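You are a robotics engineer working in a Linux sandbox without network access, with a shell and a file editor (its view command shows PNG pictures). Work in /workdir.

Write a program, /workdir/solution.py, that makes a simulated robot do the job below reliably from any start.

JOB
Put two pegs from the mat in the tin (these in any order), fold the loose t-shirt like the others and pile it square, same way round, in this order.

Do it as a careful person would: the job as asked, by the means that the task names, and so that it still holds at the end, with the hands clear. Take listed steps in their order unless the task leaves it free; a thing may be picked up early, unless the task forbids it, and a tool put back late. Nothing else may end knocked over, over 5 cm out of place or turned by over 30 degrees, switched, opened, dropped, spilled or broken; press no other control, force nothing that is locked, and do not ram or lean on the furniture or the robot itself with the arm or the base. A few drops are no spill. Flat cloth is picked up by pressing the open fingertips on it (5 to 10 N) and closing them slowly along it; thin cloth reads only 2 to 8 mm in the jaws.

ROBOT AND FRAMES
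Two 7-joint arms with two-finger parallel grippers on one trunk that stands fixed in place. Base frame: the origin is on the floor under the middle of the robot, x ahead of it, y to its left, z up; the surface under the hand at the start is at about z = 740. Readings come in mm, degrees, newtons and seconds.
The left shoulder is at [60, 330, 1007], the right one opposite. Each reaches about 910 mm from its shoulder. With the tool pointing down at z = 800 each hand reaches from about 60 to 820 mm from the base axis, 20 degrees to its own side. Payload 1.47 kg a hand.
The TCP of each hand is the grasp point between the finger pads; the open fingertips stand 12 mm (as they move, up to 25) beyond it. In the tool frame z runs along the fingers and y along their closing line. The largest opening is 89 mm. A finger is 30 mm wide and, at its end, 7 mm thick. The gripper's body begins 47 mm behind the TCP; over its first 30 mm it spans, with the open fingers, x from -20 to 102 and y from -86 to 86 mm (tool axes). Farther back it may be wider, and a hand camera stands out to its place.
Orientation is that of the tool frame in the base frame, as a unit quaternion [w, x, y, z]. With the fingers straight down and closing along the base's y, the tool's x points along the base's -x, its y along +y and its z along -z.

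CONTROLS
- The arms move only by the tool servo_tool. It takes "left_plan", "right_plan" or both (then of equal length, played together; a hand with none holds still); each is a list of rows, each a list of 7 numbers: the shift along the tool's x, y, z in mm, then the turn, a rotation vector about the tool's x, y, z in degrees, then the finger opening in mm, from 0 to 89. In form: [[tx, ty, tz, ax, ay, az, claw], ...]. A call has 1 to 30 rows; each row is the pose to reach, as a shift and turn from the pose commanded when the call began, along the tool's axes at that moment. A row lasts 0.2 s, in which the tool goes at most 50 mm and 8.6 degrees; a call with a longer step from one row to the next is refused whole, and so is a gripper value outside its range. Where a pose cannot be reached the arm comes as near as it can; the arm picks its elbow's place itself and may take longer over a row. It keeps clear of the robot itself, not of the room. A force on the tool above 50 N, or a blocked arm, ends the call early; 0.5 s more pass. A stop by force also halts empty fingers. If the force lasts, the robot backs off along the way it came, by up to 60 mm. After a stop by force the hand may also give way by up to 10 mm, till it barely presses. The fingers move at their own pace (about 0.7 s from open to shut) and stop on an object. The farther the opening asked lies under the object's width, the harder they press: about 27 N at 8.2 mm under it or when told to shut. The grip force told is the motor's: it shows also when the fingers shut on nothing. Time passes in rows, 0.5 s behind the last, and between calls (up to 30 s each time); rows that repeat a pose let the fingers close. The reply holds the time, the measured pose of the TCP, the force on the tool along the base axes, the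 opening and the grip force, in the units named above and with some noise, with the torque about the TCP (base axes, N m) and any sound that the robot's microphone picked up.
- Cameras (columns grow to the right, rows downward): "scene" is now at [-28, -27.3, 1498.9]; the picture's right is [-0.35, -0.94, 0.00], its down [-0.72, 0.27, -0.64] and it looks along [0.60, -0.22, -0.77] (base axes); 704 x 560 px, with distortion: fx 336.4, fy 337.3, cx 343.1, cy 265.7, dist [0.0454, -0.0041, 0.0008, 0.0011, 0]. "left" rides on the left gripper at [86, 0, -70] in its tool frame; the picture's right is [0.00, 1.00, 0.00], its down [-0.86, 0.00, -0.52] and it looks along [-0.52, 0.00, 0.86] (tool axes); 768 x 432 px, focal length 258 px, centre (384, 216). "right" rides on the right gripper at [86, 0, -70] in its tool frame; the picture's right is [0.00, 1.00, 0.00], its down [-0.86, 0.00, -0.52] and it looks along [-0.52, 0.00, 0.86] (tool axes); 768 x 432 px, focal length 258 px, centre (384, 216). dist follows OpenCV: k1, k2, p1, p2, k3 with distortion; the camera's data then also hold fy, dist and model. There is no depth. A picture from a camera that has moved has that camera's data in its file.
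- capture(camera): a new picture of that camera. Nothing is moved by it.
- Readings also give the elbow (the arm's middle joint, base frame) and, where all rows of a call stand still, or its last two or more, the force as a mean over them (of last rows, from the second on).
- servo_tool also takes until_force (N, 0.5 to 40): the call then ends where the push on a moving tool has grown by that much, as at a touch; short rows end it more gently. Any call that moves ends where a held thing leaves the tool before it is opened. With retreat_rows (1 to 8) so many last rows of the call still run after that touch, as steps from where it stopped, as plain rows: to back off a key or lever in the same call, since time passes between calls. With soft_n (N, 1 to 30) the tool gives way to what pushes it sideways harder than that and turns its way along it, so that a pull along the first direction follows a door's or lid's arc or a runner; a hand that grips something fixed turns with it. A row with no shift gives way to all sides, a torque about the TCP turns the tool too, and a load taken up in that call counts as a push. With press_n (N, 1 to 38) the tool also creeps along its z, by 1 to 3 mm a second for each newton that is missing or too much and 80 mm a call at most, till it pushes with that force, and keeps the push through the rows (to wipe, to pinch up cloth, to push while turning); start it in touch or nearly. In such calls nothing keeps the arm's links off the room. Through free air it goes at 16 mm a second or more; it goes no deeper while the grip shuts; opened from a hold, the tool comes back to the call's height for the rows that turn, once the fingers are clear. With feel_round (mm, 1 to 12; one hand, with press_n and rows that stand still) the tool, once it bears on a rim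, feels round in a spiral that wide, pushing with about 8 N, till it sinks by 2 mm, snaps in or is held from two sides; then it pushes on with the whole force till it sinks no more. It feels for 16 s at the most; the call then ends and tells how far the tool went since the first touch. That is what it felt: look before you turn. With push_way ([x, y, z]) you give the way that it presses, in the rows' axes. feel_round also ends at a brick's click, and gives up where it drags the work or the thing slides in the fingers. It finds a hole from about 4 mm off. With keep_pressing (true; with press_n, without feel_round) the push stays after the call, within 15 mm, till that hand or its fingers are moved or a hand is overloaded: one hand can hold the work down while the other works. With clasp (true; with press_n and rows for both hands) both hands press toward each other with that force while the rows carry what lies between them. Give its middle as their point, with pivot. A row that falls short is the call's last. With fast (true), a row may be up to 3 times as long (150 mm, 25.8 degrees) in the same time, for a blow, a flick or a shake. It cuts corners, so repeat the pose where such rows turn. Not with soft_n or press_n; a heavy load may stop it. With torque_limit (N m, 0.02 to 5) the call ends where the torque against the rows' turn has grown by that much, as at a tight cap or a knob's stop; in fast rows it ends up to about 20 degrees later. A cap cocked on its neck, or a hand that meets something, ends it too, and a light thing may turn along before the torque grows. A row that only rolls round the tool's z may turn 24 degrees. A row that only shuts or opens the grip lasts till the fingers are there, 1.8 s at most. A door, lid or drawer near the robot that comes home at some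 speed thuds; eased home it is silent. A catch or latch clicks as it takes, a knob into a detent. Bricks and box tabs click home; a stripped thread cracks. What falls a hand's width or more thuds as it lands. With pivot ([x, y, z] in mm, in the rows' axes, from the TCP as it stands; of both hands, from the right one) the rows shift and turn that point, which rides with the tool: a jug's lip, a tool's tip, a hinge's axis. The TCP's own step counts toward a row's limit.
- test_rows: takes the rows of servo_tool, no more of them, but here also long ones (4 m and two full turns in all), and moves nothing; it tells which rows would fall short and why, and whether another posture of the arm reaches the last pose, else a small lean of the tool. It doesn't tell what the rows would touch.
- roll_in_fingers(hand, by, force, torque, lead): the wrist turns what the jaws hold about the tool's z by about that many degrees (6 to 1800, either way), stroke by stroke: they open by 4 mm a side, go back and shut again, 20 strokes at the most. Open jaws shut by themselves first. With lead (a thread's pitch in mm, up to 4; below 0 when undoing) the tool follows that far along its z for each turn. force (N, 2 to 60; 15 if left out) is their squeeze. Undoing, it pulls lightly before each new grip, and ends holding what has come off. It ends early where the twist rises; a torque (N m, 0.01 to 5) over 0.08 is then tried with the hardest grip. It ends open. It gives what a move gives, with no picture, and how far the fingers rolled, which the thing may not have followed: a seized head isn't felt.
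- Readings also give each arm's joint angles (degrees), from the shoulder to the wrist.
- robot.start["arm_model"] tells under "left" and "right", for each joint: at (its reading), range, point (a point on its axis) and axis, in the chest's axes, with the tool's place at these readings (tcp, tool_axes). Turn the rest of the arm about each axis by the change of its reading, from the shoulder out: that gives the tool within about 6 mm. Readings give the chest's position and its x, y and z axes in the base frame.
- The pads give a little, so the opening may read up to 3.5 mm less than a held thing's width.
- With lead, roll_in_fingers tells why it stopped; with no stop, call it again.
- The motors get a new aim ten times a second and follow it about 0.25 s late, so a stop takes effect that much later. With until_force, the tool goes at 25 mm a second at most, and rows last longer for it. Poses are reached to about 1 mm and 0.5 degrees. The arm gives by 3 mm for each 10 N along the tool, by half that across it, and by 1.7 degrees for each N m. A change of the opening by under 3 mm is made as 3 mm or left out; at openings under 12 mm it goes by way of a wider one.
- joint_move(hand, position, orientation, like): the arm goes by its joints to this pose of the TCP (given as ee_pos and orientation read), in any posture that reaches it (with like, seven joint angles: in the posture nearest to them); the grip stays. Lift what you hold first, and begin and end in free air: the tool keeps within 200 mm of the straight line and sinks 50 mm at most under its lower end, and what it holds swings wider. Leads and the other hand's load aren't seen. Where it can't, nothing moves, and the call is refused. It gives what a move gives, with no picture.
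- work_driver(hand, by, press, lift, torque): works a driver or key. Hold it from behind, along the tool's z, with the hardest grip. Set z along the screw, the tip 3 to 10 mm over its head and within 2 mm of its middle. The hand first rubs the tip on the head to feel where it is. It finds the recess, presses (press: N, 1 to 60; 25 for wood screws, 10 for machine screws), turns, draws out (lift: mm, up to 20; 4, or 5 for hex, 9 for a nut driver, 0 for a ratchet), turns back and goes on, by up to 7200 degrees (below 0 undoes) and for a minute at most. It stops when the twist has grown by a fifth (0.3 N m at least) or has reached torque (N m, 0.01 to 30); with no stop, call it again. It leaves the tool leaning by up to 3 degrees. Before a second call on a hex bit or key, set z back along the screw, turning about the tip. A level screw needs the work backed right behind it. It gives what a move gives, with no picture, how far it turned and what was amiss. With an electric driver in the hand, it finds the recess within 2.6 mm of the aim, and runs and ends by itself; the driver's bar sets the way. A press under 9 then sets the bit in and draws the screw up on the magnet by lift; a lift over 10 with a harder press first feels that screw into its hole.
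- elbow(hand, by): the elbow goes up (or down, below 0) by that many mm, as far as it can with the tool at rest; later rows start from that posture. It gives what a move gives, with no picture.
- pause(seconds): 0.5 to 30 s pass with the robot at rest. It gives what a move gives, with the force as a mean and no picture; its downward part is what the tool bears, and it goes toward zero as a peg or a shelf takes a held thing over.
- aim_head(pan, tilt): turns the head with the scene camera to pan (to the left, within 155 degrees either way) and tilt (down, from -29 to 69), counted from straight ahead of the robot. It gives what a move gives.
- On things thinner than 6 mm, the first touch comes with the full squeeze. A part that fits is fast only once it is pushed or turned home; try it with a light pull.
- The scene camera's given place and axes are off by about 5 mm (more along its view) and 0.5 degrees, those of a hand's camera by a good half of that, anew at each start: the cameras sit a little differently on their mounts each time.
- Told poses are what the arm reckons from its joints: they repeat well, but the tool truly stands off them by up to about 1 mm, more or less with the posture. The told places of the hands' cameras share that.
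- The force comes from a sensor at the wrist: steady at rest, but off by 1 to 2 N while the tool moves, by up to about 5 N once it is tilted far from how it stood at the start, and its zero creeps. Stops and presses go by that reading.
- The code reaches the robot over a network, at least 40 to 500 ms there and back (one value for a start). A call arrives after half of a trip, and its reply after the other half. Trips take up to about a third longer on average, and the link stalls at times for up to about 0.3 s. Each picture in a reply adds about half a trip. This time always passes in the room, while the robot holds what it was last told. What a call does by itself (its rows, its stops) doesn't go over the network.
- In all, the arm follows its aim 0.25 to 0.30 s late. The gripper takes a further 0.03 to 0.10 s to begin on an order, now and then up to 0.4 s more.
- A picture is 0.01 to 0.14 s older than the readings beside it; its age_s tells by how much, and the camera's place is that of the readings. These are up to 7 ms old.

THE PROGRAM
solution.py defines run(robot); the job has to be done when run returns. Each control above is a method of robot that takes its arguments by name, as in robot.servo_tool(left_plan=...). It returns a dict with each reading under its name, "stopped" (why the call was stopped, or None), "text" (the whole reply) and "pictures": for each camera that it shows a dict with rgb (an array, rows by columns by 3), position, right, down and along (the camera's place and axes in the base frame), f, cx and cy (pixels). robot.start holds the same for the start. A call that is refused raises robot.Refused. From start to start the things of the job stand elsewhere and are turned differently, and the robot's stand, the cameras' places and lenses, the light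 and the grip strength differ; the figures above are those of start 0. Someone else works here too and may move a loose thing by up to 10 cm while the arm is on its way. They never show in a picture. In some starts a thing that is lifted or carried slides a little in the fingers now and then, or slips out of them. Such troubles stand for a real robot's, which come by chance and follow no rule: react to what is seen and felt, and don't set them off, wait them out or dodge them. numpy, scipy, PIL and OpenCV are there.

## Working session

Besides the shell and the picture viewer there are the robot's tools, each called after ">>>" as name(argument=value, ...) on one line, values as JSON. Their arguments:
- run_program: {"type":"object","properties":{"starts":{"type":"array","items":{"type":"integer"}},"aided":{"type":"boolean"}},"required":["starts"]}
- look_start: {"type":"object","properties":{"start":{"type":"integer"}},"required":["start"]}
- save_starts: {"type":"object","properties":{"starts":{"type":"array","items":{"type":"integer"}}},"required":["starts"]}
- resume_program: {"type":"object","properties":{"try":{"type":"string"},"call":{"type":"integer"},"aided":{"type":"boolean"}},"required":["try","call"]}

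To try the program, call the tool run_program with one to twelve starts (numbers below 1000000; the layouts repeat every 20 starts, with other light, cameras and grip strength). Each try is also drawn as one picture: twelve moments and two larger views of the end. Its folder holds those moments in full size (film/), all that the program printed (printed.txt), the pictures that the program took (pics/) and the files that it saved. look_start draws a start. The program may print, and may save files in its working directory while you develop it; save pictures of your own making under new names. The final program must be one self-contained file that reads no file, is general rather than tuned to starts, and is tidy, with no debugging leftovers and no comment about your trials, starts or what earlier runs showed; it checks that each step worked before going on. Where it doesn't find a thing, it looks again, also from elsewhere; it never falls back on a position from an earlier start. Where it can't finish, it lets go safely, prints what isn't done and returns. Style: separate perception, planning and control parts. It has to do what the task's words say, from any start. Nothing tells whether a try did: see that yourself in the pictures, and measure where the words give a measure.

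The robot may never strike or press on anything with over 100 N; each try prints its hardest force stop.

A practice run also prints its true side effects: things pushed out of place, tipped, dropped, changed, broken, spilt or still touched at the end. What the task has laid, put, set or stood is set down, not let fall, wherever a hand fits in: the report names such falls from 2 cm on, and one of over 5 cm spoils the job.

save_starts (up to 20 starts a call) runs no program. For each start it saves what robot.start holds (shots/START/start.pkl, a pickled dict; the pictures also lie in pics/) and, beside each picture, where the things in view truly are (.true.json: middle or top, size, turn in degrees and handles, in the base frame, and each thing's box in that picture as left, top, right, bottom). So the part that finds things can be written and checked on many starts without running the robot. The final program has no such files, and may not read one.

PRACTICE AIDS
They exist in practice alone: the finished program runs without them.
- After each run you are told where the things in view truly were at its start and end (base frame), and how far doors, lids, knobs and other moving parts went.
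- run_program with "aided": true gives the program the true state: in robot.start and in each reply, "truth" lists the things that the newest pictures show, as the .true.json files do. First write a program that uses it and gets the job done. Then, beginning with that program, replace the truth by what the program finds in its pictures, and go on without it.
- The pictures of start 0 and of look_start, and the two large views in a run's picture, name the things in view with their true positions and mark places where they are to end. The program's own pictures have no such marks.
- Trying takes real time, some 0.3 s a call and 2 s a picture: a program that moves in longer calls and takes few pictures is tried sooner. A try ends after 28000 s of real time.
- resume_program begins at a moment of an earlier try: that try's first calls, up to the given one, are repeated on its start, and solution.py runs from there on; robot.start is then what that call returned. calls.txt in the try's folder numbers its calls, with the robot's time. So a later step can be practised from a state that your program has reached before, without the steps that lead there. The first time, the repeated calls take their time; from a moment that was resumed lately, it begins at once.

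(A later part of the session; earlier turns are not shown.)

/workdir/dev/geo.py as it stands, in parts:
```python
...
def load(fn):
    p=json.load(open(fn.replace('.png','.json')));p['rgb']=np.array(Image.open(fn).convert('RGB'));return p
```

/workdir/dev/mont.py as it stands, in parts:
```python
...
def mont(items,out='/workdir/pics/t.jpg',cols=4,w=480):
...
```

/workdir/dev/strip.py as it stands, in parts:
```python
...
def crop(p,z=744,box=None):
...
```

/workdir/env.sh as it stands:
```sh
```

```bash
cd /workdir; cat parts/5_*.py; cat dev/spy.py; cat solution.py
```

```text
# ----------------------------------------------------------------------- job

LOOK_DOWN = (31.0, 0.0)
LIFT = 60.0
PATIENCE = 1000.0
OVERVIEW = dict(tcp=(380.0, -400.0, 1200.0), yaw=0.0, lean=LOOK_DOWN, claw=89.0)
PARKED = dict(tcp=(400.0, 90.0, 1000.0), yaw=-45.0, lean=(0.0, 0.0), claw=89.0)


def from_above(xy, height):
    """The goal at which a hand's camera looks straight down on a place from that height."""
    return dict(tcp=at(np.asarray(xy) - (38.0, 0.0), TABLE_Z + height - 104.0), yaw=0.0, lean=LOOK_DOWN, claw=89.0)


class Job:
    def __init__(self, robot):
        self.arms = Arms(robot)
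        self.tin = None
        self.pile = None
        self.board = None
        self.home = None

    def obstacles(self):
        return [box for box in (self.tin, self.pile) if box is not None]

    def pinch(self, grips, **options):
        for hand, grip in grips.items():
            if not can_pinch(hand, grip, self.obstacles()):
                raise Mishap("the %s hand cannot get at the cloth" % hand)
        self.arms.pinch(grips, **options)

    def get_ready(self):
        self.arms.swing_to("left", PARKED["tcp"], PARKED["yaw"], PARKED["lean"])
        self.arms.swing_to("right", OVERVIEW["tcp"], OVERVIEW["yaw"], OVERVIEW["lean"])

    def look_from(self, hand, goal, **others):
        goals = {hand: goal, **others}
        low = {h: self.arms.shifted(h, (0, 0, 880 - self.arms.position(h)[2])) for h in goals if self.arms.position(h)[2] < 840}
        self.arms.move(*([low] if low else []), goals, {"rows": 2}, fast=True)
        for h in goals:
            self.arms.untwist(h)
        return self.arms.picture(hand)

    # ---- pegs

    def sort_pegs(self, picture):
        """The pegs in the tin and those outside it."""
        inside, outside = [], []
        for peg in find_pegs(picture) if self.tin else []:
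            (inside if np.abs(self.tin.frame.local(peg.frame.origin)).max() < 55 else outside).append(peg)
        return inside, outside

    def put_pegs(self):
        stations = [((470, -30), 400), ((600, -150), 420), ((450, 100), 420), ((450, -200), 420)]
        station = 0
        for _ in range(14):
            try:
                picture = self.look_from("left", from_above(*stations[station % len(stations)]))
                self.tin = find_tin(picture) or self.tin
                inside, outside = self.sort_pegs(picture)
                if len(inside) >= 2:
                    return True
                if not outside:
                    station += 1
                    continue
                self.lay_peg(self.take_peg(outside), [self.tin.frame.local(peg.frame.origin) for peg in inside])
            except Mishap as mishap:
                print("Trying a peg again:", mishap)
                self.arms.move({"left": self.arms.shifted("left", (0, 0, 0), claw=40)},
                               {"left": self.arms.shifted("left", (0, 0, 60))})
        return False

    def take_peg(self, pegs):
        """Takes the freest of the pegs, after a close look; returns the way from the fingers to its middle."""
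        arms = self.arms

        def grip_on(peg):
            return peg_grip(peg, [self.tin] + [other for other in pegs if other is not peg])

        peg = max(pegs, key=lambda peg: grip_on(peg)[1] - peg.frame.origin[0] / 1000)
        for _ in range(5):
            yaw = jaw_yaw("left", peg.frame.origin, peg.frame.angle + 90)
            arms.move({"left": dict(tcp=at(peg.frame.origin, TABLE_Z + 105), yaw=yaw, claw=89)}, {"rows": 2}, fast=True)
            _, pegs = self.sort_pegs(arms.picture("left"))
            if not pegs:
                raise Mishap("the peg is not where it was")
            aim = peg.frame
            peg = min(pegs, key=lambda seen: length(seen.frame.origin - aim.origin))
            if length(peg.frame.origin - aim.origin) < 15 and abs(wrap(peg.frame.angle - aim.angle, 180)) < 15:
                break
        spot = peg.frame.world(grip_on(peg)[0])
        yaw = jaw_yaw("left", spot, peg.frame.angle + 90, arms.yaw("left"))
        arms.move({"left": dict(tips=at(spot, TABLE_Z + 60), yaw=yaw, claw=36), "rows": 3},
                  {"left": dict(tips=at(spot, TABLE_Z + 30)), "rows": 2})
        arms.move({"left": dict(tips=at(spot, TABLE_Z - 3)), "rows": 7}, until_force=4)
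        if arms.fingertips("left")[2] > TABLE_Z + 15:
            raise Mishap("a finger came down on something")
        arms.move({"left": arms.shifted("left", (0, 0, 4))}, {"left": dict(claw=0)})
        if not 9 < arms.gap("left") < 26:
            raise Mishap("the peg is not in the fingers")
        return (peg.frame.origin - spot) @ way(yaw)

    def lay_peg(self, ahead, taken):
        """Carries the peg low over the rim and sets it down beside those at the places `taken`."""
        arms = self.arms
        height = TABLE_Z + TIN_RIM + 12
        arms.move({"left": dict(tips=at(arms.position("left"), height)), "rows": 2})
        for _ in range(4):
            tin = self.tin.frame
            yaw = jaw_yaw("left", tin.origin, tin.angle, arms.yaw("left"))
            spots = [(0.0, 19.0), (0.0, -19.0)]
            spot = tin.world(max(spots, key=lambda s: min((length(np.subtract(s, t)) for t in taken), default=0))) - ahead * way(yaw)
            arms.move({"left": dict(tips=at(spot, height), yaw=yaw), "rows": 4}, {"rows": 1})
            self.tin = find_tin(arms.picture("left")) or self.tin
            if length(self.tin.frame.origin - tin.origin) < 12:
                break
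        arms.move({"left": dict(tips=at(spot, TABLE_Z + 4)), "rows": 11}, until_force=3)
        arms.move({"left": arms.shifted("left", (0, 0, 1), claw=32), "rows": 2}, {"rows": 1},
                  {"left": arms.shifted("left", (0, 0, 75))})

    # ---- pile and board

    def find_pile(self):
        """Measures the pile from two sides, which also gives its height, and the board under it."""
        guess = TABLE_Z + 45
        for goal in (OVERVIEW, from_above((500, -650), 520), from_above((500, -150), 520)):
            first = self.look_from("right", goal, left=PARKED)
            self.tin = self.tin or find_tin(first)
            seen = find_folded(first, guess)
            if seen is None:
                continue
            second = self.look_from("right", from_above(seen[0].frame.origin - (40, 0), 460))
            close = find_folded(second, guess)
            self.board = close and find_board(second, close[0].frame)
            if self.board:
                top = crossing([np.asarray(p["position"]) for p in (first, second)], [seen[1], close[1]])[2]
                self.pile = Pile(*close[0], float(np.clip(top + 4, TABLE_Z + 45, TABLE_Z + 120)))
                self.home = self.board.frame
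                return True
        return False

    def look_at_board(self, near):
        """Finds the board anew; the pile is taken to have gone with it."""
        for offset, height in (((-30, 0), 480), ((20, 60), 560), ((20, -60), 560)):
            picture = self.look_from("right", from_above(near.origin + offset, height), left=PARKED)
            board = find_board(picture, near)
            if board is not None:
                old, new, pile = self.board.frame, board.frame, self.pile.frame
                self.pile = self.pile._replace(frame=Frame(new.world(old.local(pile.origin)), pile.angle + wrap(new.angle - old.angle)))
                self.board = board
                return picture
        raise Mishap("the board is not in sight")

    def slide_board(self, goal, turn=0):
        """Presses the open fingertips on the board's near margin and draws it to the goal.

        With the hand turned by 180 degrees its camera keeps clear of a higher pile.
        """
        arms = self.arms

        def near_edge(frame):
            return Frame(frame.world((-50, 8 - self.board.depth / 2)), frame.angle)

        def on_margin(edge, z):
            return dict(tips=at(edge.origin, z), yaw=edge.angle - turn, lean=edge.v, claw=89)

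        def miss():
            return length(self.board.frame.origin - goal.origin) + 2 * abs(wrap(self.board.frame.angle - goal.angle))

        for attempt in range(5):
            if miss() < 18 + 6 * attempt:
                return
            start, low = near_edge(self.board.frame), TABLE_Z + BOARD_TOP + 5
            route = board_route(start, near_edge(goal))
            lag = np.sign(route[-1].origin[1] - ([start] + route)[-2].origin[1])
            route[-1] = Frame(route[-1].origin + (0, 8 * lag), route[-1].angle + 2.5 * lag)
            arms.move({"right": on_margin(start, low + 100)}, {"rows": 1}, fast=True)
            arms.move({"right": on_margin(start, low)}, {"rows": 1})
            legs = [{"right": on_margin(b, low), "rows": 2 + int(length(b.origin - a.origin) / 28)}
                    for a, b in zip([start] + route, route)]
            with contextlib.suppress(Mishap):
                arms.press("right", 23, {"rows": 3}, *legs, {"rows": 1})
            arms.move({"right": arms.shifted("right", at(-8 * goal.v, 90))})
            self.look_at_board(goal)
        if miss() > 45:
            raise Mishap("the board does not follow the hand")

    # ---- spreading

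    def look_at_shirt(self, z=TABLE_Z + 4, first=OVERVIEW):
        for goal in (first, from_above((550, -650), 560), from_above((550, -150), 560)):
            view = View(self.look_from("right", goal, left=PARKED), z)
            found = cloth_blobs(view, self.pile)
            if found:
                return view, found[0]
        raise Mishap("the shirt is not in sight")

    def spread(self):
        """Gets the shirt to lie flat and face down with its collar toward the robot; returns its frame and outline."""
        hem_lays, lowest, misses = 0, None, 0
        while self.has_time():
            try:
                view, mask = self.look_at_shirt()
                hem = find_hem(mask)
                body = hem and find_body(mask, hem)
                if body and not is_face_up(view, mask, body):
                    return body, mask
                grips = hem_grips(mask, hem, self.obstacles()) if hem and not body and hem_lays < 2 else None
                hem_lays = hem_lays + 1 if grips else 0
                if grips:
                    self.lay_by_hem(grips)
                    continue
                grips, swing = sleeve_grips(view, mask, self.obstacles()) if lowest is None else ({}, 0.0)
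                if not grips or not can_pinch("right", grips["right"], self.obstacles()):
                    grips, swing = {"right": self.any_end(mask, lowest, misses)}, 0.0
                    misses += 1
                self.pinch(grips, anchored=False)
                lowest = None if "left" in grips else self.take_lowest_corner()
                if lowest is None:
                    self.lay_stretched(swing, 290.0 if "left" in grips else 325.0)
            except Mishap as mishap:
                print("Spreading the shirt again:", mishap)
                lowest = None
                self.put_cloth_down()
        raise Mishap("the shirt would not lie flat")

    def any_end(self, mask, near, misses):
        """A grip on the corner nearest to the place given, else on the sharpest or, after misses, on other ones in turn."""
        tips = sharp_tips(mask) if near is None else [tip_at(mask, min(outline(mask), key=lambda point: length(point - near)))]
        grips = [tip_grip(tip, 14, 30) for tip in tips] + [Grip(GRID[mask].mean(0), way(90), 40)]
        grips = [grip for grip in grips if can_pinch("right", grip, self.obstacles())]
        if not grips:
            raise Mishap("no end of the shirt can be reached")
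        return grips[0 if near is not None else max(misses - 1, 0) % min(len(grips), 3)]

    def take_lowest_corner(self):
        """Lets the shirt hang from the right hand, lays its lowest corner on the table and takes that with the left.

        If the shirt hangs too short to be held by a corner, it is laid down instead and that lowest place is returned.
        """
        arms = self.arms
        arms.move({"right": dict(tips=arms.fingertips("right") + (0, 0, 140))},
                  {"right": dict(tcp=(420, -250, 1312), yaw=jaw_yaw("right", (420, -250), 0, arms.yaw("right")))})
        arms.move({"right": dict(tcp=(440, -250, 1280)), "rows": 2},
                  {"right": dict(tcp=(470, -540, 1005)), "left": dict(tcp=(430, -160, 960), yaw=-60, lean=25 * way(-60), claw=89)})
        found = [blob & (GRID[..., 1] > -470) for blob in cloth_blobs(View(arms.picture("left"), TABLE_Z + 4), self.pile)]
        held = arms.position("right")[:2]
        tip = farthest_tip(found[0], held) if found and found[0].any() else None
        if tip is not None and length(tip[0] - held) > 250:
            self.pinch({"left": tip_grip(tip, 17, 34)}, anchored=False)
            return None
        arms.move({"right": dict(tips=np.array([470, -480, 900])), "left": PARKED}, {"right": dict(tips=np.array([400, -480, TABLE_Z + 50]))})
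        arms.let_go(["right"])
        return np.array([470.0, -380.0]) if tip is None else tip[0]

    def abreast(self, x, line, z, span, rows=1):
        """The leg that brings the fingertips of both hands to either side of the line y, but never into the pile."""
        places = {hand: np.array([x, line + SIDE[hand] * span / 2]) for hand in HANDS}
        return {**{hand: dict(tips=at(xy, z if gap_to(self.pile, xy) > 45 else max(z, self.pile.top + 20)))
                   for hand, xy in places.items()}, "rows": rows}

    def lay_stretched(self, swing, end):
        """Draws the shirt taut between the hands and lays it toward the robot, down to x = end."""
        arms, to = self.arms, self.abreast
        span = min(arms.span(), 420.0)
        line = lay_line(self.tin, self.pile, 225) - swing
        arms.move({hand: dict(tips=at(arms.fingertips(hand), max(arms.fingertips(hand)[2], 920))) for hand in HANDS},
                  to(480, line, 1190, span))
        arms.move(to(480, line, 1190, 580, 16), until_force=2)
        span = arms.span() - 15
        arms.move(to(480, line, 1190, span), to(680, line, 1180, span, 6), to(610, line, 1050, span, 4),
                  to(end + 65, line, 790, span), to(end, line, 758, span, 2))
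        arms.let_go(HANDS)

    def lay_by_hem(self, grips):
        """Lifts the shirt by both ends of its hem, lowers it past the table's edge and draws it onto the table."""
        arms = self.arms
        self.pinch(grips)
        span = arms.span() + 4
        line = lay_line(self.tin, self.pile, 195)
        far = left_reach(line + span / 2, TABLE_Z + 28, 50)

        def to(x, z, rows=1):
            return self.abreast(x, line, z, span, rows)

        arms.move({hand: dict(tips=arms.fingertips(hand) + (-50, 0, 110)) for hand in HANDS},
                  to(400, 1150), to(300, 1235), to(235, 1235), {"rows": 2})
        arms.move(to(235, 1090), to(300, 1030, 2), to(far - 150, 850, 9), to(far, TABLE_Z + 28, 7))
        arms.let_go(HANDS)

    def put_cloth_down(self):
        """Lays whatever cloth is still held on the table, with the held end showing, and opens the hands."""
        arms = self.arms
        keeper = next((hand for hand in reversed(HANDS) if arms.holds(hand)), None)
        if keeper and arms.fingertips(keeper)[2] < TABLE_Z + 90 and arms.fingertips(keeper)[0] > TABLE_NEAR + 20:
            keeper = None
        for hand in HANDS:
            if hand != keeper:
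                arms.move({hand: dict(claw=40)}, {hand: dict(tcp=at(arms.position(hand), max(arms.position(hand)[2], 880)))})
                arms.move({hand: PARKED if hand == "left" else from_above((500, -620), 460)}, fast=True)
        if keeper:
            line = min(free_up_to(self.tin) - 150, -320.0)
            arms.move({keeper: dict(tips=at(arms.fingertips(keeper), max(arms.fingertips(keeper)[2], 1000)))},
                      {keeper: dict(tips=np.array([560, line, 1230]))})
            arms.move({keeper: dict(tips=np.array([590, line, 1000]))}, {keeper: dict(tips=np.array([380, line, TABLE_Z + 40]))})
            arms.let_go([keeper])

    # ---- folding

    def fold_over(self, grip, crease):
        """Pinches an edge and lays it over on the other side of the crease."""
        arms = self.arms
        self.pinch({"right": grip})
        start = arms.fingertips("right")[:2]
        outward = -crease.u * np.sign(crease.u @ grip.inward)
        reach = max((start - crease.origin) @ outward, 8.0)

        def over(share, z, lean):
            return {"right": dict(tips=at(start - 2 * reach * share * outward, TABLE_Z + z), wish=lean * outward), "rows": 2}

        arms.move(over(0.17, 10 + 0.35 * reach, 0), over(0.5, 12 + 0.55 * reach, 10),
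                  over(0.85, 18 + 0.3 * reach, 25), over(1.0, 20, 35))
        arms.let_go(["right"], 22)

    def fold_sides(self, frame, mask):
        """Turns in the sleeves, then whatever still stands out; returns the frame and outline of the strip."""
        for side in (1, -1):
            self.fold_over(side_fold(mask, frame, side, (30, 170), self.obstacles())[1], side_crease(frame, side))
            _, mask = self.look_at_shirt(TABLE_Z + 8)
        for repairs in range(6):
            frame = fit_pattern(mask, STRIP, [frame]).frame
            folds = {side: side_fold(mask, frame, side, (0, 600), self.obstacles()) for side in (1, -1)}
            side = max(folds, key=lambda side: folds[side][0])
            if folds[side][0] < FOLD_HALF + 14 + repairs:
                return frame, mask
            self.fold_over(folds[side][1], side_crease(frame, side))
            _, mask = self.look_at_shirt(TABLE_Z + 8)
        raise Mishap("the sides do not stay folded")

    def slide_cloth(self, spot, shift, surface=TABLE_Z):
        """Presses the open fingertips on the folded cloth and slides it over what it lies on."""
        arms = self.arms
        low = surface + 22
        lean = reach_lean("right", at(spot + shift, low))
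        yaw = heading(lean) if length(lean) else 0.0
        arms.move({"right": dict(tips=at(spot, low + 70), yaw=yaw, lean=lean, claw=89)}, {"rows": 1}, fast=True)
        arms.move({"right": dict(tips=at(spot, low), lean=lean)})
        arms.press("right", 5, {"rows": 5}, {"right": dict(tips=at(spot + shift, low), lean=lean), "rows": 3 + int(length(shift) / 20)},
                   {"rows": 1})
        arms.move({"right": dict(tips=at(spot + shift, low + 70))})

    def fold_in_half(self, frame, mask):
        """Takes both shoulders, tows the hem into the left hand's reach and lays the collar over onto it."""
        arms = self.arms
        short = TABLE_NEAR + 8 - frame.world([(FOLD_HALF, 27), (-FOLD_HALF, 27)])[:, 0].min()
        if short > 0:
            self.slide_cloth(frame.world((0, HEM_END[1] - 35)), (short + 10) * frame.v)
            _, mask = self.look_at_shirt(TABLE_Z + 8)
            frame = fit_pattern(mask, STRIP, [Frame(frame.world((0, short + 10)), frame.angle)]).frame
        self.pinch(shoulder_grips(mask, frame), prefer={hand: SIDE[hand] * 45 for hand in HANDS})
        held = {hand: frame.local(arms.fingertips(hand)[:2]) for hand in HANDS}
        travel = max(hem_length(mask, frame), FOLDED_LENGTH) + 6 - 2 * np.mean([place[1] for place in held.values()])
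        end = frame.world(held["left"] + (0, travel))
        tow = max(end[0] - left_reach(end[1], TABLE_Z + 30, 45), 0.0)

        def to(shift, z, rows=1):
            return {**{hand: dict(tips=at(frame.world(held[hand] + (0, shift - tow)), TABLE_Z + z), wish=(0, -20 * SIDE[hand]))
                       for hand in HANDS}, "rows": rows}

        arms.move(to(tow * 0.8, 20), to(0, 22, 3))
        arms.move(*(to(travel * (1 - math.cos(turn)) / 2, 27 + 90 * math.sin(turn)) for turn in np.linspace(0, math.pi, 16)[1:]))
        arms.let_go(HANDS, 22)

    # ---- piling

    def look_at_pack(self, near):
        """The folded shirt's box and outline, if it is neat."""
        view, mask = self.look_at_shirt(TABLE_Z + 12, from_above(near, 440))
        pack = bulk_box(GRID[mask], 0.0)
        fault = pack_fault(view, mask, pack, self.pile)
        if fault:
            raise Mishap("the shirt is badly folded: " + fault)
        return pack, mask

    def slide_pack(self, goal, near):
        """Slides the folded shirt till the middle of its fold is at the goal and both hands get at the fold's ends."""
        for attempt in range(4):
            pack, mask = self.look_at_pack(near)
            shift = goal - pack.frame.world((0, -pack.depth / 2))
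            in_reach = all(can_pinch(hand, grip, self.obstacles()) for hand, grip in pack_grips(pack, mask).items())
            if length(shift) < 16 + 6 * attempt and in_reach:
                return pack, mask
            self.slide_cloth(pack.frame.world((0, np.sign(shift[0]) * (pack.depth / 2 - 60))), shift)
            near = goal + (90, 0)
        raise Mishap("the folded shirt does not slide to its place")

    def pile_up(self):
        """Brings the pile within reach of both hands, lays the folded shirt on it and puts it back."""
        line = min(free_up_to(self.tin) - 175, -325.0)
        self.slide_pack(np.array([PACK_X, line]), (560, line))
        self.look_at_board(self.board.frame)
        self.home = self.board.frame
        self.slide_board(Frame((BOARD_X, line), 0))
        self.lay_on_pile(*self.slide_pack(np.array([PACK_X, self.pile.frame.origin[1]]), (PACK_X + 60, line)))
        self.square_up()
        self.slide_board(self.home, 180)

    def lay_on_pile(self, pack, mask):
        """Takes the folded shirt by both ends of its fold and draws it toward the robot onto the pile."""
        arms, frame = self.arms, pack.frame
        inward = {hand: unit(frame.v - SIDE[hand] * frame.u) for hand in HANDS}
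        self.pinch(pack_grips(pack, mask), surface=TABLE_Z + 8, anchored=False)
        held = {hand: frame.local(arms.fingertips(hand)[:2]) for hand in HANDS}
        turn = wrap(self.board.frame.angle - frame.angle)
        yaws = {hand: arms.yaw(hand) + turn for hand in HANDS}
        pile, top = Frame(self.pile.frame.origin, self.board.frame.angle), self.pile.top

        def to(place, ahead, z, rows, lean):
            return {**{hand: dict(tips=at(place.world(held[hand] + (2 * SIDE[hand], ahead)), z), wish=lean * inward[hand], yaw=yaws[hand])
                       for hand in HANDS}, "rows": rows}

        arms.move(to(frame, 0, TABLE_Z + 50, 2, 10), to(frame, -20, top + LIFT, 4, 20))
        arms.move(to(pile, 130, top + LIFT, 7, 25), to(pile, 30, top + 35, 5, 30), to(pile, 0, top + 16, 3, 30), {"rows": 1})
        arms.let_go(HANDS, 40)

    def square_up(self):
        """Slides the shirt on top of the pile till it stands out evenly on all sides."""
        for attempt in range(3):
            view = View(self.look_at_board(self.board.frame), self.pile.top + 6)
            pile = self.pile._replace(frame=Frame(self.pile.frame.origin, self.board.frame.angle))
            beyond = overhang(min(cloth_blobs(view), key=lambda mask: length(GRID[mask].mean(0) - pile.frame.origin)), pile)
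            print("overhang", beyond.round(), pile)
            shift = np.maximum(beyond[2:], 0) - np.maximum(beyond[:2], 0)
            if np.abs(shift).max() < 12 or attempt == 2:
                break
            self.slide_cloth(pile.frame.world(50 * unit(shift)), shift @ [pile.frame.u, pile.frame.v], self.pile.top)

    def has_time(self):
        return self.arms.reply["time"] < PATIENCE

    def run(self):
        self.get_ready()
        if not self.put_pegs():
            print("Not done: the pegs are not both in the tin.")
        if not self.find_pile():
            return
        self.fold_in_half(*self.fold_sides(*self.spread()))
        self.pile_up()
        self.look_at_board(self.board.frame)


def run(robot):
    Job(robot).run()
"""dev wrapper: logs calls, saves pictures with truth"""
import os,sys,time,json,traceback,builtins
import numpy as np
from PIL import Image
class Spy:
    def __init__(s,robot,core,scene=True,limit=4000):
        s.r=robot;s.start=robot.start;s.Refused=robot.Refused;s.core=core;s.t0=time.time();s.f=open('log.txt','a',buffering=1)
        s.n=0;s.calls=0;s.last=robot.start;s.truth=None;s.things={};s.scene=scene;s.limit=limit;s.see(robot.start)
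        d=os.getcwd();s.id=int(d.split('start')[-1].split('_')[0]) if 'start' in d else 0
        core.print=lambda *a:s.log('PRINT',*a)
    def see(s,r):
        for t in r.get('truth') or []:
            if t['name']=='green t-shirt': s.truth=t
        s.all=r.get('truth')
    def log(s,*a): print(f'[{time.time()-s.t0:.0f}|{s.last["time"]}|c{s.calls}]',*a,file=s.f)
    def where(s):
        st=[f for f in traceback.extract_stack() if f.filename.endswith('core.py')]
        names=[f.name for f in st if f.name not in('move','picture','run','look_from')]
        return '.'.join(names[-2:])
    def brief(s,r,hands):
        o=[]
        for h in hands:
            o.append(f"{h[0]} {np.round(r[h+'_ee_pos']).astype(int).tolist()} gap {r[h+'_finger_gap']} F {r[h+'_ft_force']} q {[round(q) for q in r[h+'_joint angles']]};".replace(', ',','))
        return o+[(r['stopped'] or '')[:90]]+[l[:170] for l in r['text'].split('\n') if 'reach' in l or 'sound' in l or 'heard' in l]
    def servo_tool(s,**k):
        if time.time()-s.t0>s.limit: raise TimeoutError
        r=s.last=s.r.servo_tool(**k);s.calls+=1;s.see(r);hs=[h for h in('left','right') if h+'_plan' in k]
        s.log(s.where(),len(k[hs[0]+'_plan']),*[a for a in k if 'plan' not in a and a!='push_way'],*s.brief(r,hs))
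        if s.scene and 'peg' not in s.where() and 'press_n' not in k and any(k[h+'_plan'][-1][6]==0 for h in hs): s.capture(camera='scene')
        return r
    def joint_move(s,**k):
        r=s.last=s.r.joint_move(**k);s.calls+=1;s.log('joint',*s.brief(r,[k['hand']]));return r
    def capture(s,camera):
        r=s.r.capture(camera=camera);s.calls+=1;s.see(r);s.n+=1;p=r['pictures'][camera];tag=s.where().split('.')
        tag=tag[-1] if tag[-1] not in('look_at_shirt','let_go','pinch') else tag[0]
        name=f'{camera[0]}{s.n:03d}_{tag}'
        Image.fromarray(p['rgb']).save(name+'.png',compress_level=1)
        json.dump({**{k:(v.tolist() if hasattr(v,'tolist') else v) for k,v in p.items() if k!='rgb'},'truth':s.truth,'all':s.all,'call':s.calls},open(name+'.json','w'))
        t=s.truth
        if camera!='scene': s.log('  pic',name,*([np.array(t['own_corners']+[t['neck']]).astype(int).tolist(),t['lies_open'],t['top_z']] if t else []))
        return r
    def __getattr__(s,n): return getattr(s.r,n)
    def watch(s,*names):
        def show(v):
            if isinstance(v,s.core.Frame): return f'F({v.origin[0]:.0f},{v.origin[1]:.0f},{v.angle:.1f})'
            if isinstance(v,np.ndarray): return 'mask' if v.size>9 else str(v.round(1).tolist())
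            if isinstance(v,dict): return '{'+','.join(f'{a}:{show(b)}' for a,b in v.items())+'}'
            if isinstance(v,(tuple,list)): return '('+','.join(show(a) for a in v)+')'
            return f'{v:.1f}' if isinstance(v,(float,np.floating)) else str(v)
        s.show=show
        for n in names:
            def wrap(f,n=n):
                def g(*a,**k):
                    v=f(*a,**k);s.log('  =',n,show(v));return v
                return g
            if hasattr(s.core,n): setattr(s.core,n,wrap(getattr(s.core,n)))
def main(robot,fn,**k):
    sys.path.insert(0,'/workdir/dev')
    import core
    spy=Spy(robot,core,**k)
    spy.watch('find_tin','find_pegs','find_folded','find_flank','find_hem','find_body','shoulder_grips','pack_grips','find_board','sleeve_grips','hem_grips','left_reach','is_face_up','lay_line','crossing','side_fold')
    try: fn(spy,core)
    except BaseException: spy.log(traceback.format_exc());print(traceback.format_exc()[-200:])
    spy.log('END')
import sys
def exp(spy,core):
    real=core.pack_fault
    def fault(view,mask,pack,pile):
        spy.log('  FAULT',real(view,mask,pack,pile),spy.show(pack),core.overhang(mask,pack).round())
    core.pack_fault=fault
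    job=core.Job(spy)
    try: job.run()
    finally:
        spy.log('ALL',[(t['name'][:9],t.get('centre'),t.get('yaw')) for t in spy.all])
def run(robot):
    sys.path.insert(0,'/workdir/dev')
    import spy
    spy.main(robot,exp,limit=4600)
```

```bash
cd /workdir; . ./env.sh; ls runs | tr '\n' ' '; echo; for s in 50 56 59; do echo == $s; tail -n 22 runs/017_start$s/log.txt | cut -c1-330; done
```

```text
002_start1 003_start0 004_start0 004_start1 004_start10 004_start11 004_start12 004_start16 004_start17 004_start19 004_start2 004_start3 004_start4 004_start5 005_start0 005_start1 005_start10 005_start11 005_start2 005_start3 005_start4 005_start5 005_start6 005_start7 005_start8 005_start9 006_start1 006_start2 006_start4 006_start9 007_start0 007_start1 007_start10 007_start11 007_start2 007_start3 007_start4 007_start5 007_start6 007_start7 007_start8 007_start9 008_start10 008_start11 008_start12 008_start13 008_start14 008_start15 008_start16 008_start17 008_start18 008_start19 008_start8 008_start9 009_start8 010_start11 011_start12 011_start13 011_start16 012_start0 012_start12 012_start13 012_start14 012_start6 012_start7 013_start13 013_start14 013_start27 013_start33 013_start6 013_start7 014_start14 014_start27 014_start34 014_start7 015_start6 016_start20 016_start21 016_start22 016_start23 016_start24 016_start25 016_start26 016_start27 016_start28 016_start29 016_start30 016_start31 017_start42 017_start46 017_start48 017_start49 017_start50 017_start53 017_start56 017_start59 
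== 50
    self.pile_up()
    ~~~~~~~~~~~~^^
  File "/workdir/dev/core.py", line 1223, in pile_up
    self.lay_on_pile(*self.slide_pack(np.array([PACK_X, self.pile.frame.origin[1]]), (PACK_X + 60, line)))
    ~~~~~~~~~~~~~~~~^^^^^^^^^^^^^^^^^^^^^^^^^^^^^^^^^^^^^^^^^^^^^^^^^^^^^^^^^^^^^^^^^^^^^^^^^^^^^^^^^^^^^^
  File "/workdir/dev/core.py", line 1243, in lay_on_pile
    arms.let_go(HANDS, 40)
    ~~~~~~~~~~~^^^^^^^^^^^
  File "/workdir/dev/core.py", line 817, in let_go
    self.move({hand: dict(claw=opening) for hand in hands}, {hand: back(hand, 30, 0) for hand in hands},
    ~~~~~~~~~^^^^^^^^^^^^^^^^^^^^^^^^^^^^^^^^^^^^^^^^^^^^^^^^^^^^^^^^^^^^^^^^^^^^^^^^^^^^^^^^^^^^^^^^^^^
              {hand: back(hand, 50, 25) for hand in hands})
              ^^^^^^^^^^^^^^^^^^^^^^^^^^^^^^^^^^^^^^^^^^^^^
  File "/workdir/dev/core.py", line 731, in move
    self.reply = self.robot.servo_tool(**plans, **options)
                 ~~~~~~~~~~~~~~~~~~~~~^^^^^^^^^^^^^^^^^^^^
  File "/workdir/dev/spy.py", line 26, in servo_tool
    if time.time()-s.t0>s.limit: raise TimeoutError
                                 ^^^^^^^^^^^^^^^^^^
TimeoutError

[4633|402.9|c211] END
== 56
    self.pile_up()
    ~~~~~~~~~~~~^^
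  File "/workdir/dev/core.py", line 1224, in pile_up
    self.square_up()
    ~~~~~~~~~~~~~~^^
  File "/workdir/dev/core.py", line 1248, in square_up
    view = View(self.look_at_board(self.board.frame), self.pile.top + 6)
                ~~~~~~~~~~~~~~~~~~^^^^^^^^^^^^^^^^^^
  File "/workdir/dev/core.py", line 964, in look_at_board
    picture = self.look_from("right", from_above(near.origin + offset, height), left=PARKED)
  File "/workdir/dev/core.py", line 858, in look_from
    self.arms.move(*([low] if low else []), goals, {"rows": 2}, fast=True)
    ~~~~~~~~~~~~~~^^^^^^^^^^^^^^^^^^^^^^^^^^^^^^^^^^^^^^^^^^^^^^^^^^^^^^^^
  File "/workdir/dev/core.py", line 731, in move
    self.reply = self.robot.servo_tool(**plans, **options)
                 ~~~~~~~~~~~~~~~~~~~~~^^^^^^^^^^^^^^^^^^^^
  File "/workdir/dev/spy.py", line 26, in servo_tool
    if time.time()-s.t0>s.limit: raise TimeoutError
                                 ^^^^^^^^^^^^^^^^^^
TimeoutError

[4604|406.2|c220] END
== 59
[4167|381.8|c213] ALL [('peg', [599.0, -22.0, 760.0], -96.0), ('tin', None, -96.0), ('peg', [561.0, -18.0, 760.0], -96.0), ('green t-s', [453.0, -333.0, 796.0], None), ('folded gr', [459.0, -327.0, 779.0], -88.0), ('cream lin', [464.0, -324.0, 744.0], -90.0), ('folded gr', [469.0, -322.0, 758.0], -91.0), ('mat', [509.0, -19.0, 7
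[4167|381.8|c213] Traceback (most recent call last):
  File "/workdir/dev/spy.py", line 62, in main
    try: fn(spy,core)
         ~~^^^^^^^^^^
  File "solution.py", line 8, in exp
    try: job.run()
         ~~~~~~~^^
  File "/workdir/dev/core.py", line 1267, in run
    self.pile_up()
    ~~~~~~~~~~~~^^
  File "/workdir/dev/core.py", line 1225, in pile_up
    self.slide_board(self.home, 180)
    ~~~~~~~~~~~~~~~~^^^^^^^^^^^^^^^^
  File "/workdir/dev/core.py", line 997, in slide_board
    arms.move({"right": on_margin(start, low)}, {"rows": 1})
    ~~~~~~~~~^^^^^^^^^^^^^^^^^^^^^^^^^^^^^^^^^^^^^^^^^^^^^^^
  File "/workdir/dev/core.py", line 742, in move
    raise Mishap(stopped or "a pose was out of reach")
core.Mishap: stopped in row 4 (right hand): the force on the tool passed its limit at 50 N (the readings are from after the stop); the commanded pose is now the measured one

[4167|381.8|c213] END
```

```bash
cd /workdir; . ./env.sh; cat dev/strip.py tmp/z.py dev/mont.py dev/geo.py tmp/c4.py; ls runs/017_start50 | tr '\n' ' '
```

```text
"""python3 dev/strip.py run starts(comma) pattern cols w : top views of right-hand pictures"""
import sys,glob,re
from core import *
from geo import load
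from mont import mont
def crop(p,z=744,box=None):
    if box is None:
        box=(80,390,170,490)
        if p['position'][1]<-600: c=to_cells(p['position'][:2]).astype(int);box=(max(c[1]-150,0),c[1]+110,c[0]-130,c[0]+130);z=800
    t=View(p,z).rgb
    if p.get('truth'):
        for c,l in zip(p['truth']['own_corners']+[p['truth']['neck']],['h','H','s','S','N']):
            u,v=to_cells(c[:2]).astype(int);cv2.circle(t,(int(u),int(v)),2,(255,0,255),-1);cv2.putText(t,l,(int(u)+3,int(v)-3),0,0.45,(255,255,255),1)
    return t[box[0]:box[1],box[2]:box[3]]
if __name__=='__main__':
    run,starts,pat,cols,w=sys.argv[1:6];cols=int(cols);it=[];pad=len(sys.argv)>6
    for s in starts.split(','):
        fs=sorted((f for f in glob.glob(f'/workdir/runs/{run}_start{s}/[lrs][0-9]*.png') if re.search(pat,f.split('/')[-1])),key=lambda f:f.split('/')[-1][1:])
        row=[]
        for f in fs[:cols] if pad else fs:
            p=load(f);row.append((s+' '+f.split('/')[-1][:-4],crop(p) if 'dist' not in p else p['rgb'][40:385,130:620]))
        if pad: row+=[('',np.zeros((10,390,3),np.uint8))]*(cols-len(row))
        it+=row
    mont(it,cols=cols,w=int(w))
import sys,glob
from core import *
from geo import load
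from mont import mont
from strip import crop
it=[]
for a in sys.argv[3:]:
    run,s,n=a.split(':')
    f=glob.glob(f'/workdir/runs/{run}_start{s}/[lrs]{int(n):03d}_*.png')[0];p=load(f)
    it.append((a,crop(p) if 'dist' not in p else p['rgb'][20:420,130:620]))
mont(it,cols=int(sys.argv[1]),w=int(sys.argv[2]))
import sys,cv2,numpy as np
from PIL import Image
def mont(items,out='/workdir/pics/t.jpg',cols=4,w=480):
    ims=[]
    for it in items:
        lab,im=it if isinstance(it,tuple) else (it.replace('/workdir/','').replace('runs/','').replace('pics/',''),it)
        if isinstance(im,str): im=np.array(Image.open(im).convert('RGB'))
        im=cv2.resize(im,(w,int(im.shape[0]*w/im.shape[1])),interpolation=cv2.INTER_AREA if im.shape[1]>w else cv2.INTER_CUBIC)
        cv2.putText(im,lab,(3,12),0,0.42,(0,0,0),3);cv2.putText(im,lab,(3,12),0,0.42,(255,255,0),1);ims.append(im)
    rows=[]
    for i in range(0,len(ims),cols):
        r=ims[i:i+cols];h=max(a.shape[0] for a in r);R=np.zeros((h,w*cols,3),np.uint8)
        for j,a in enumerate(r): R[:a.shape[0],j*w:(j+1)*w]=a
        rows.append(R)
    Image.fromarray(np.vstack(rows)).save(out,quality=88)
if __name__=='__main__':
    mont(sys.argv[3:],cols=int(sys.argv[1]),w=int(sys.argv[2]))
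import numpy as np, cv2, pickle, json
from PIL import Image
def cam_project(p,P):
    P=np.asarray(P,float)
    d=P-np.asarray(p['position'])
    x=d@np.asarray(p['right']);y=d@np.asarray(p['down']);z=d@np.asarray(p['along'])
    z=np.where(z<1,np.nan,z)
    x=x/z;y=y/z
    if 'dist' in p:
        k1,k2,p1,p2,k3=p['dist'];r2=x*x+y*y
        k=1+k1*r2+k2*r2*r2+k3*r2**3
        x,y=x*k+2*p1*x*y+p2*(r2+2*x*x),y*k+p1*(r2+2*y*y)+2*p2*x*y
        x=np.where(r2>4,np.nan,x)
    return np.stack([x*p['f']+p['cx'],y*p.get('fy',p['f'])+p['cy']],-1)
def top(p,z=740,xr=(150,1000),yr=(-1100,900),res=1.5):
    xs=np.arange(xr[1],xr[0],-res);ys=np.arange(yr[1],yr[0],-res)
    X,Y=np.meshgrid(xs,ys,indexing='ij')
    uv=np.nan_to_num(cam_project(p,np.stack([X,Y,np.full_like(X,z)],-1)),nan=-10).astype(np.float32)
    return cv2.remap(np.ascontiguousarray(p['rgb']),uv[...,0],uv[...,1],cv2.INTER_LINEAR)
def grid(im,xr=(150,1000),yr=(-1100,900),res=1.5,step=100):
    im=im.copy()
    for x in range(int(np.ceil(xr[0]/step)*step),int(xr[1]),step):
        r=int((xr[1]-x)/res);cv2.line(im,(0,r),(12,r),(255,255,0),1);cv2.putText(im,str(x),(14,r+4),0,0.4,(255,255,0),1)
        for y in range(int(np.ceil(yr[0]/step)*step),int(yr[1]),step):
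            c=int((yr[1]-y)/res);cv2.circle(im,(c,r),1,(255,255,0),-1)
    for y in range(int(np.ceil(yr[0]/step)*step),int(yr[1]),step):
        c=int((yr[1]-y)/res);cv2.putText(im,str(y),(c-15,12),0,0.4,(255,255,0),1)
    return im
def load(fn):
    p=json.load(open(fn.replace('.png','.json')));p['rgb']=np.array(Image.open(fn).convert('RGB'));return p
from core import *
from geo import load
from mont import mont
import glob
it=[]
for f in ['017_start46/r012_spread','017_start48/r011_spread','017_start53/r010_spread','017_start42/r010_spread','017_start56/r012_spread','017_start59/r010_spread']:
    p=load('runs/'+f+'.png');v=View(p,744);c=np.array(p['truth']['centre'])
    m=min(cloth_blobs(v),key=lambda m:length(GRID[m].mean(0)-c[:2]))
    u,w=project(p,c*[1,1,0]+[0,0,744]).astype(int);S=5
    im=cv2.resize(p['rgb'][w-65:w+65,u-65:u+65],None,fx=S,fy=S,interpolation=cv2.INTER_CUBIC)
    px=lambda P:tuple(((project(p,P)-(u-65,w-65)+0.5)*S).astype(int).tolist())
    for q,l in zip(p['truth']['own_corners']+[p['truth']['neck']],'hHsSN'): cv2.circle(im,px(q),3,(255,0,255),-1);cv2.putText(im,l,px(q),0,0.7,(255,255,255),1)
    for i,(t,d) in enumerate(sharp_tips(m)): cv2.putText(im,str(i),px(at(t,744)),0,0.7,(255,255,0),2)
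    it.append((f,im))
mont(it,cols=3,w=620)
calls.txt film film.png l001_put_pegs.json l001_put_pegs.png l002_take_peg.json l002_take_peg.png l003_lay_peg.json l003_lay_peg.png l004_put_pegs.json l004_put_pegs.png l005_take_peg.json l005_take_peg.png l006_lay_peg.json l006_lay_peg.png l007_put_pegs.json l007_put_pegs.png l013_take_lowest_corner.json l013_take_lowest_corner.png l018_take_lowest_corner.json l018_take_lowest_corner.png l025_take_lowest_corner.json l025_take_lowest_corner.png l032_take_lowest_corner.json l032_take_lowest_corner.png l039_take_lowest_corner.json l039_take_lowest_corner.png log.txt pics printed.txt r008_find_pile.json r008_find_pile.png r009_find_pile.json r009_find_pile.png r010_spread.json r010_spread.png r015_spread.json r015_spread.png r022_spread.json r022_spread.png r029_spread.json r029_spread.png r036_spread.json r036_spread.png r043_spread.json r043_spread.png r047_spread.json r047_spread.png r050_spread.json r050_spread.png r052_fold_sides.json r052_fold_sides.png r054_fold_sides.json r054_fold_sides.png r056_fold_sides.json r056_fold_sides.png r059_look_at_pack.json r059_look_at_pack.png r060_look_at_pack.json r060_look_at_pack.png r061_look_at_board.json r061_look_at_board.png r062_look_at_board.json r062_look_at_board.png r063_look_at_pack.json r063_look_at_pack.png s011_take_lowest_corner.json s011_take_lowest_corner.png s012_take_lowest_corner.json s012_take_lowest_corner.png s014_take_lowest_corner.json s014_take_lowest_corner.png s016_take_lowest_corner.json s016_take_lowest_corner.png s017_take_lowest_corner.json s017_take_lowest_corner.png s019_lay_stretched.json s019_lay_stretched.png s020_lay_stretched.json s020_lay_stretched.png s021_lay_stretched.json s021_lay_stretched.png s023_take_lowest_corner.json s023_take_lowest_corner.png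 s024_take_lowest_corner.json s024_take_lowest_corner.png s026_lay_stretched.json s026_lay_stretched.png s027_lay_stretched.json s027_lay_stretched.png s028_lay_stretched.json s028_lay_stretched.png s030_take_lowest_corner.json s030_take_lowest_corner.png s031_take_lowest_corner.json s031_take_lowest_corner.png s033_lay_stretched.json s033_lay_stretched.png s034_lay_stretched.json s034_lay_stretched.png s035_lay_stretched.json s035_lay_stretched.png s037_take_lowest_corner.json s037_take_lowest_corner.png s038_take_lowest_corner.json s038_take_lowest_corner.png s040_lay_stretched.json s040_lay_stretched.png s041_lay_stretched.json s041_lay_stretched.png s042_lay_stretched.json s042_lay_stretched.png s044_lay_stretched.json s044_lay_stretched.png s045_lay_stretched.json s045_lay_stretched.png s046_lay_stretched.json s046_lay_stretched.png s048_lay_by_hem.json s048_lay_by_hem.png s049_lay_by_hem.json s049_lay_by_hem.png s051_fold_over.json s051_fold_over.png s053_fold_over.json s053_fold_over.png s055_fold_over.json s055_fold_over.png s057_fold_in_half.json s057_fold_in_half.png s058_fold_in_half.json s058_fold_in_half.png s064_lay_on_pile.json s064_lay_on_pile.png s065_lay_on_pile.json s065_lay_on_pile.png solution.py 
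```

```bash
cd /workdir; . ./env.sh; cat env.sh; python3 dev/strip.py 017 50,56,59 '^r.*(fold_|pack|board)' 8 250; ls runs/017_start59 | grep png | tr '\n' ' '; grep -n "PRINT\|FAULT" runs/017_start59/log.txt | cut -c1-250
```

```text
film.png l001_put_pegs.png l002_take_peg.png l003_lay_peg.png l004_put_pegs.png l005_take_peg.png l006_lay_peg.png l007_put_pegs.png l013_take_lowest_corner.png l018_take_lowest_corner.png l025_take_lowest_corner.png l032_take_lowest_corner.png r008_find_pile.png r009_find_pile.png r010_spread.png r015_spread.png r022_spread.png r029_spread.png r036_spread.png r040_spread.png r043_spread.png r045_fold_sides.png r047_fold_sides.png r049_fold_sides.png r051_fold_sides.png r053_fold_sides.png r056_look_at_pack.png r057_look_at_pack.png r058_look_at_board.png r059_look_at_board.png r060_look_at_pack.png r063_look_at_board.png s011_take_lowest_corner.png s012_take_lowest_corner.png s014_take_lowest_corner.png s016_take_lowest_corner.png s017_take_lowest_corner.png s019_lay_stretched.png s020_lay_stretched.png s021_lay_stretched.png s023_take_lowest_corner.png s024_take_lowest_corner.png s026_lay_stretched.png s027_lay_stretched.png s028_lay_stretched.png s030_take_lowest_corner.png s031_take_lowest_corner.png s033_lay_stretched.png s034_lay_stretched.png s035_lay_stretched.png s037_lay_stretched.png s038_lay_stretched.png s039_lay_stretched.png s041_lay_by_hem.png s042_lay_by_hem.png s044_fold_over.png s046_fold_over.png s048_fold_over.png s050_fold_over.png s052_fold_over.png s054_fold_in_half.png s055_fold_in_half.png s061_lay_on_pile.png s062_lay_on_pile.png 210:[3537|323.5|c183]   FAULT it measures 255 by 233 mm (F(606,-355,0.0),255.1,232.7) [ 5. 12.  3.  2.]
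218:[3702|333.2|c189]   FAULT it measures 255 by 236 mm (F(764,-326,1.0),255.3,235.8) [ 5. 10.  3.  2.]
233:[3748|350.4|c200]   FAULT it measures 255 by 235 mm (F(764,-327,1.0),255.4,235.4) [ 6. 11.  4.  2.]
246:[4151|375.7|c211] PRINT overhang [25. 10. 31.  4.] Pile(frame=<core.Frame object at 0x7f65ecaebee0>, width=np.float64(204.22716513523346), depth=np.float64(226.1068441627529), top=785.7961194377793)
```

View /workdir/pics/t.jpg

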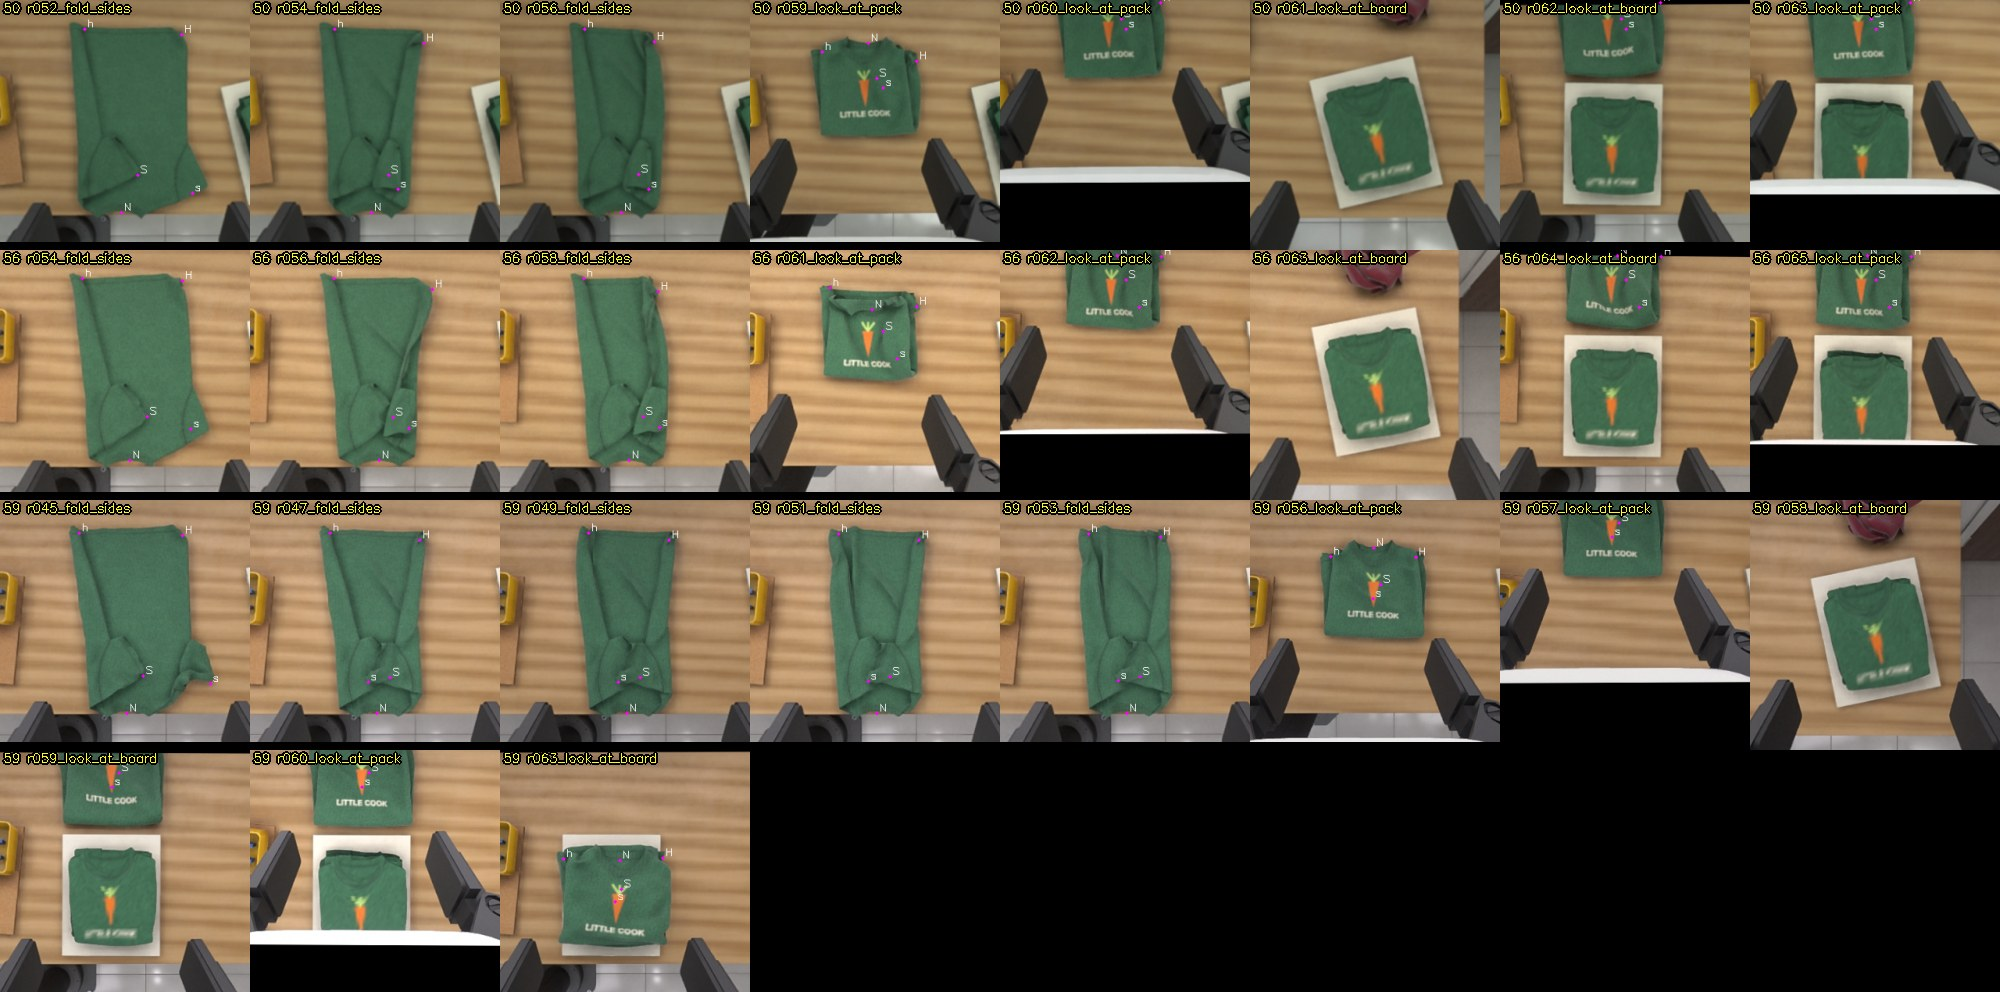

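```bash
cd /workdir; . ./env.sh; for r in 009_start8 010_start11 011_start12 011_start13 011_start16 016_start23; do echo $r $(ls runs/$r | grep '^r.*png' | tr '\n' ' '); done; python3 - <<'E'
import glob,re
from core import *
from geo import load
from mont import mont
from strip import crop
it=[]
for r in ['009_start8','010_start11','011_start12','011_start13','011_start16','016_start23']:
    fs=sorted(f for f in glob.glob(f'/workdir/runs/{r}/r[0-9]*.png') if re.search('fold|ear|side|exp|pack',f.split('/')[-1]))
    row=[(r[:3]+':'+r[9:]+' '+f.split('/')[-1][:-4],crop(load(f))) for f in fs][:8]
    if row: it+=row+[('',np.zeros((10,390,3),np.uint8))]*(8-len(row))
mont(it,cols=8,w=250)
E
```

```text
009_start8 r001_find_pile.png r002_find_pile.png r003_spread.png r005_fold_sides.png r007_fold_sides.png r010_fold_in_half.png r011_.png
010_start11 r001_find_pile.png r002_find_pile.png r003_spread.png r005_fold_sides.png r007_fold_sides.png r010_fold_in_half.png r011_.png
011_start12 r001_find_pile.png r002_find_pile.png r003_.png
011_start13 r001_find_pile.png r002_find_pile.png r003_.png
011_start16 r001_find_pile.png r002_find_pile.png r003_.png r004_.png
016_start23 r008_find_pile.png r009_find_pile.png r010_spread.png r017_spread.png r021_spread.png r024_spread.png r025_fold_sides.png r027_fold_sides.png r029_fold_sides.png r031_fold_sides.png r033_fold_sides.png r036_look_at_pack.png r037_look_at_pack.png r038_look_at_board.png
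```

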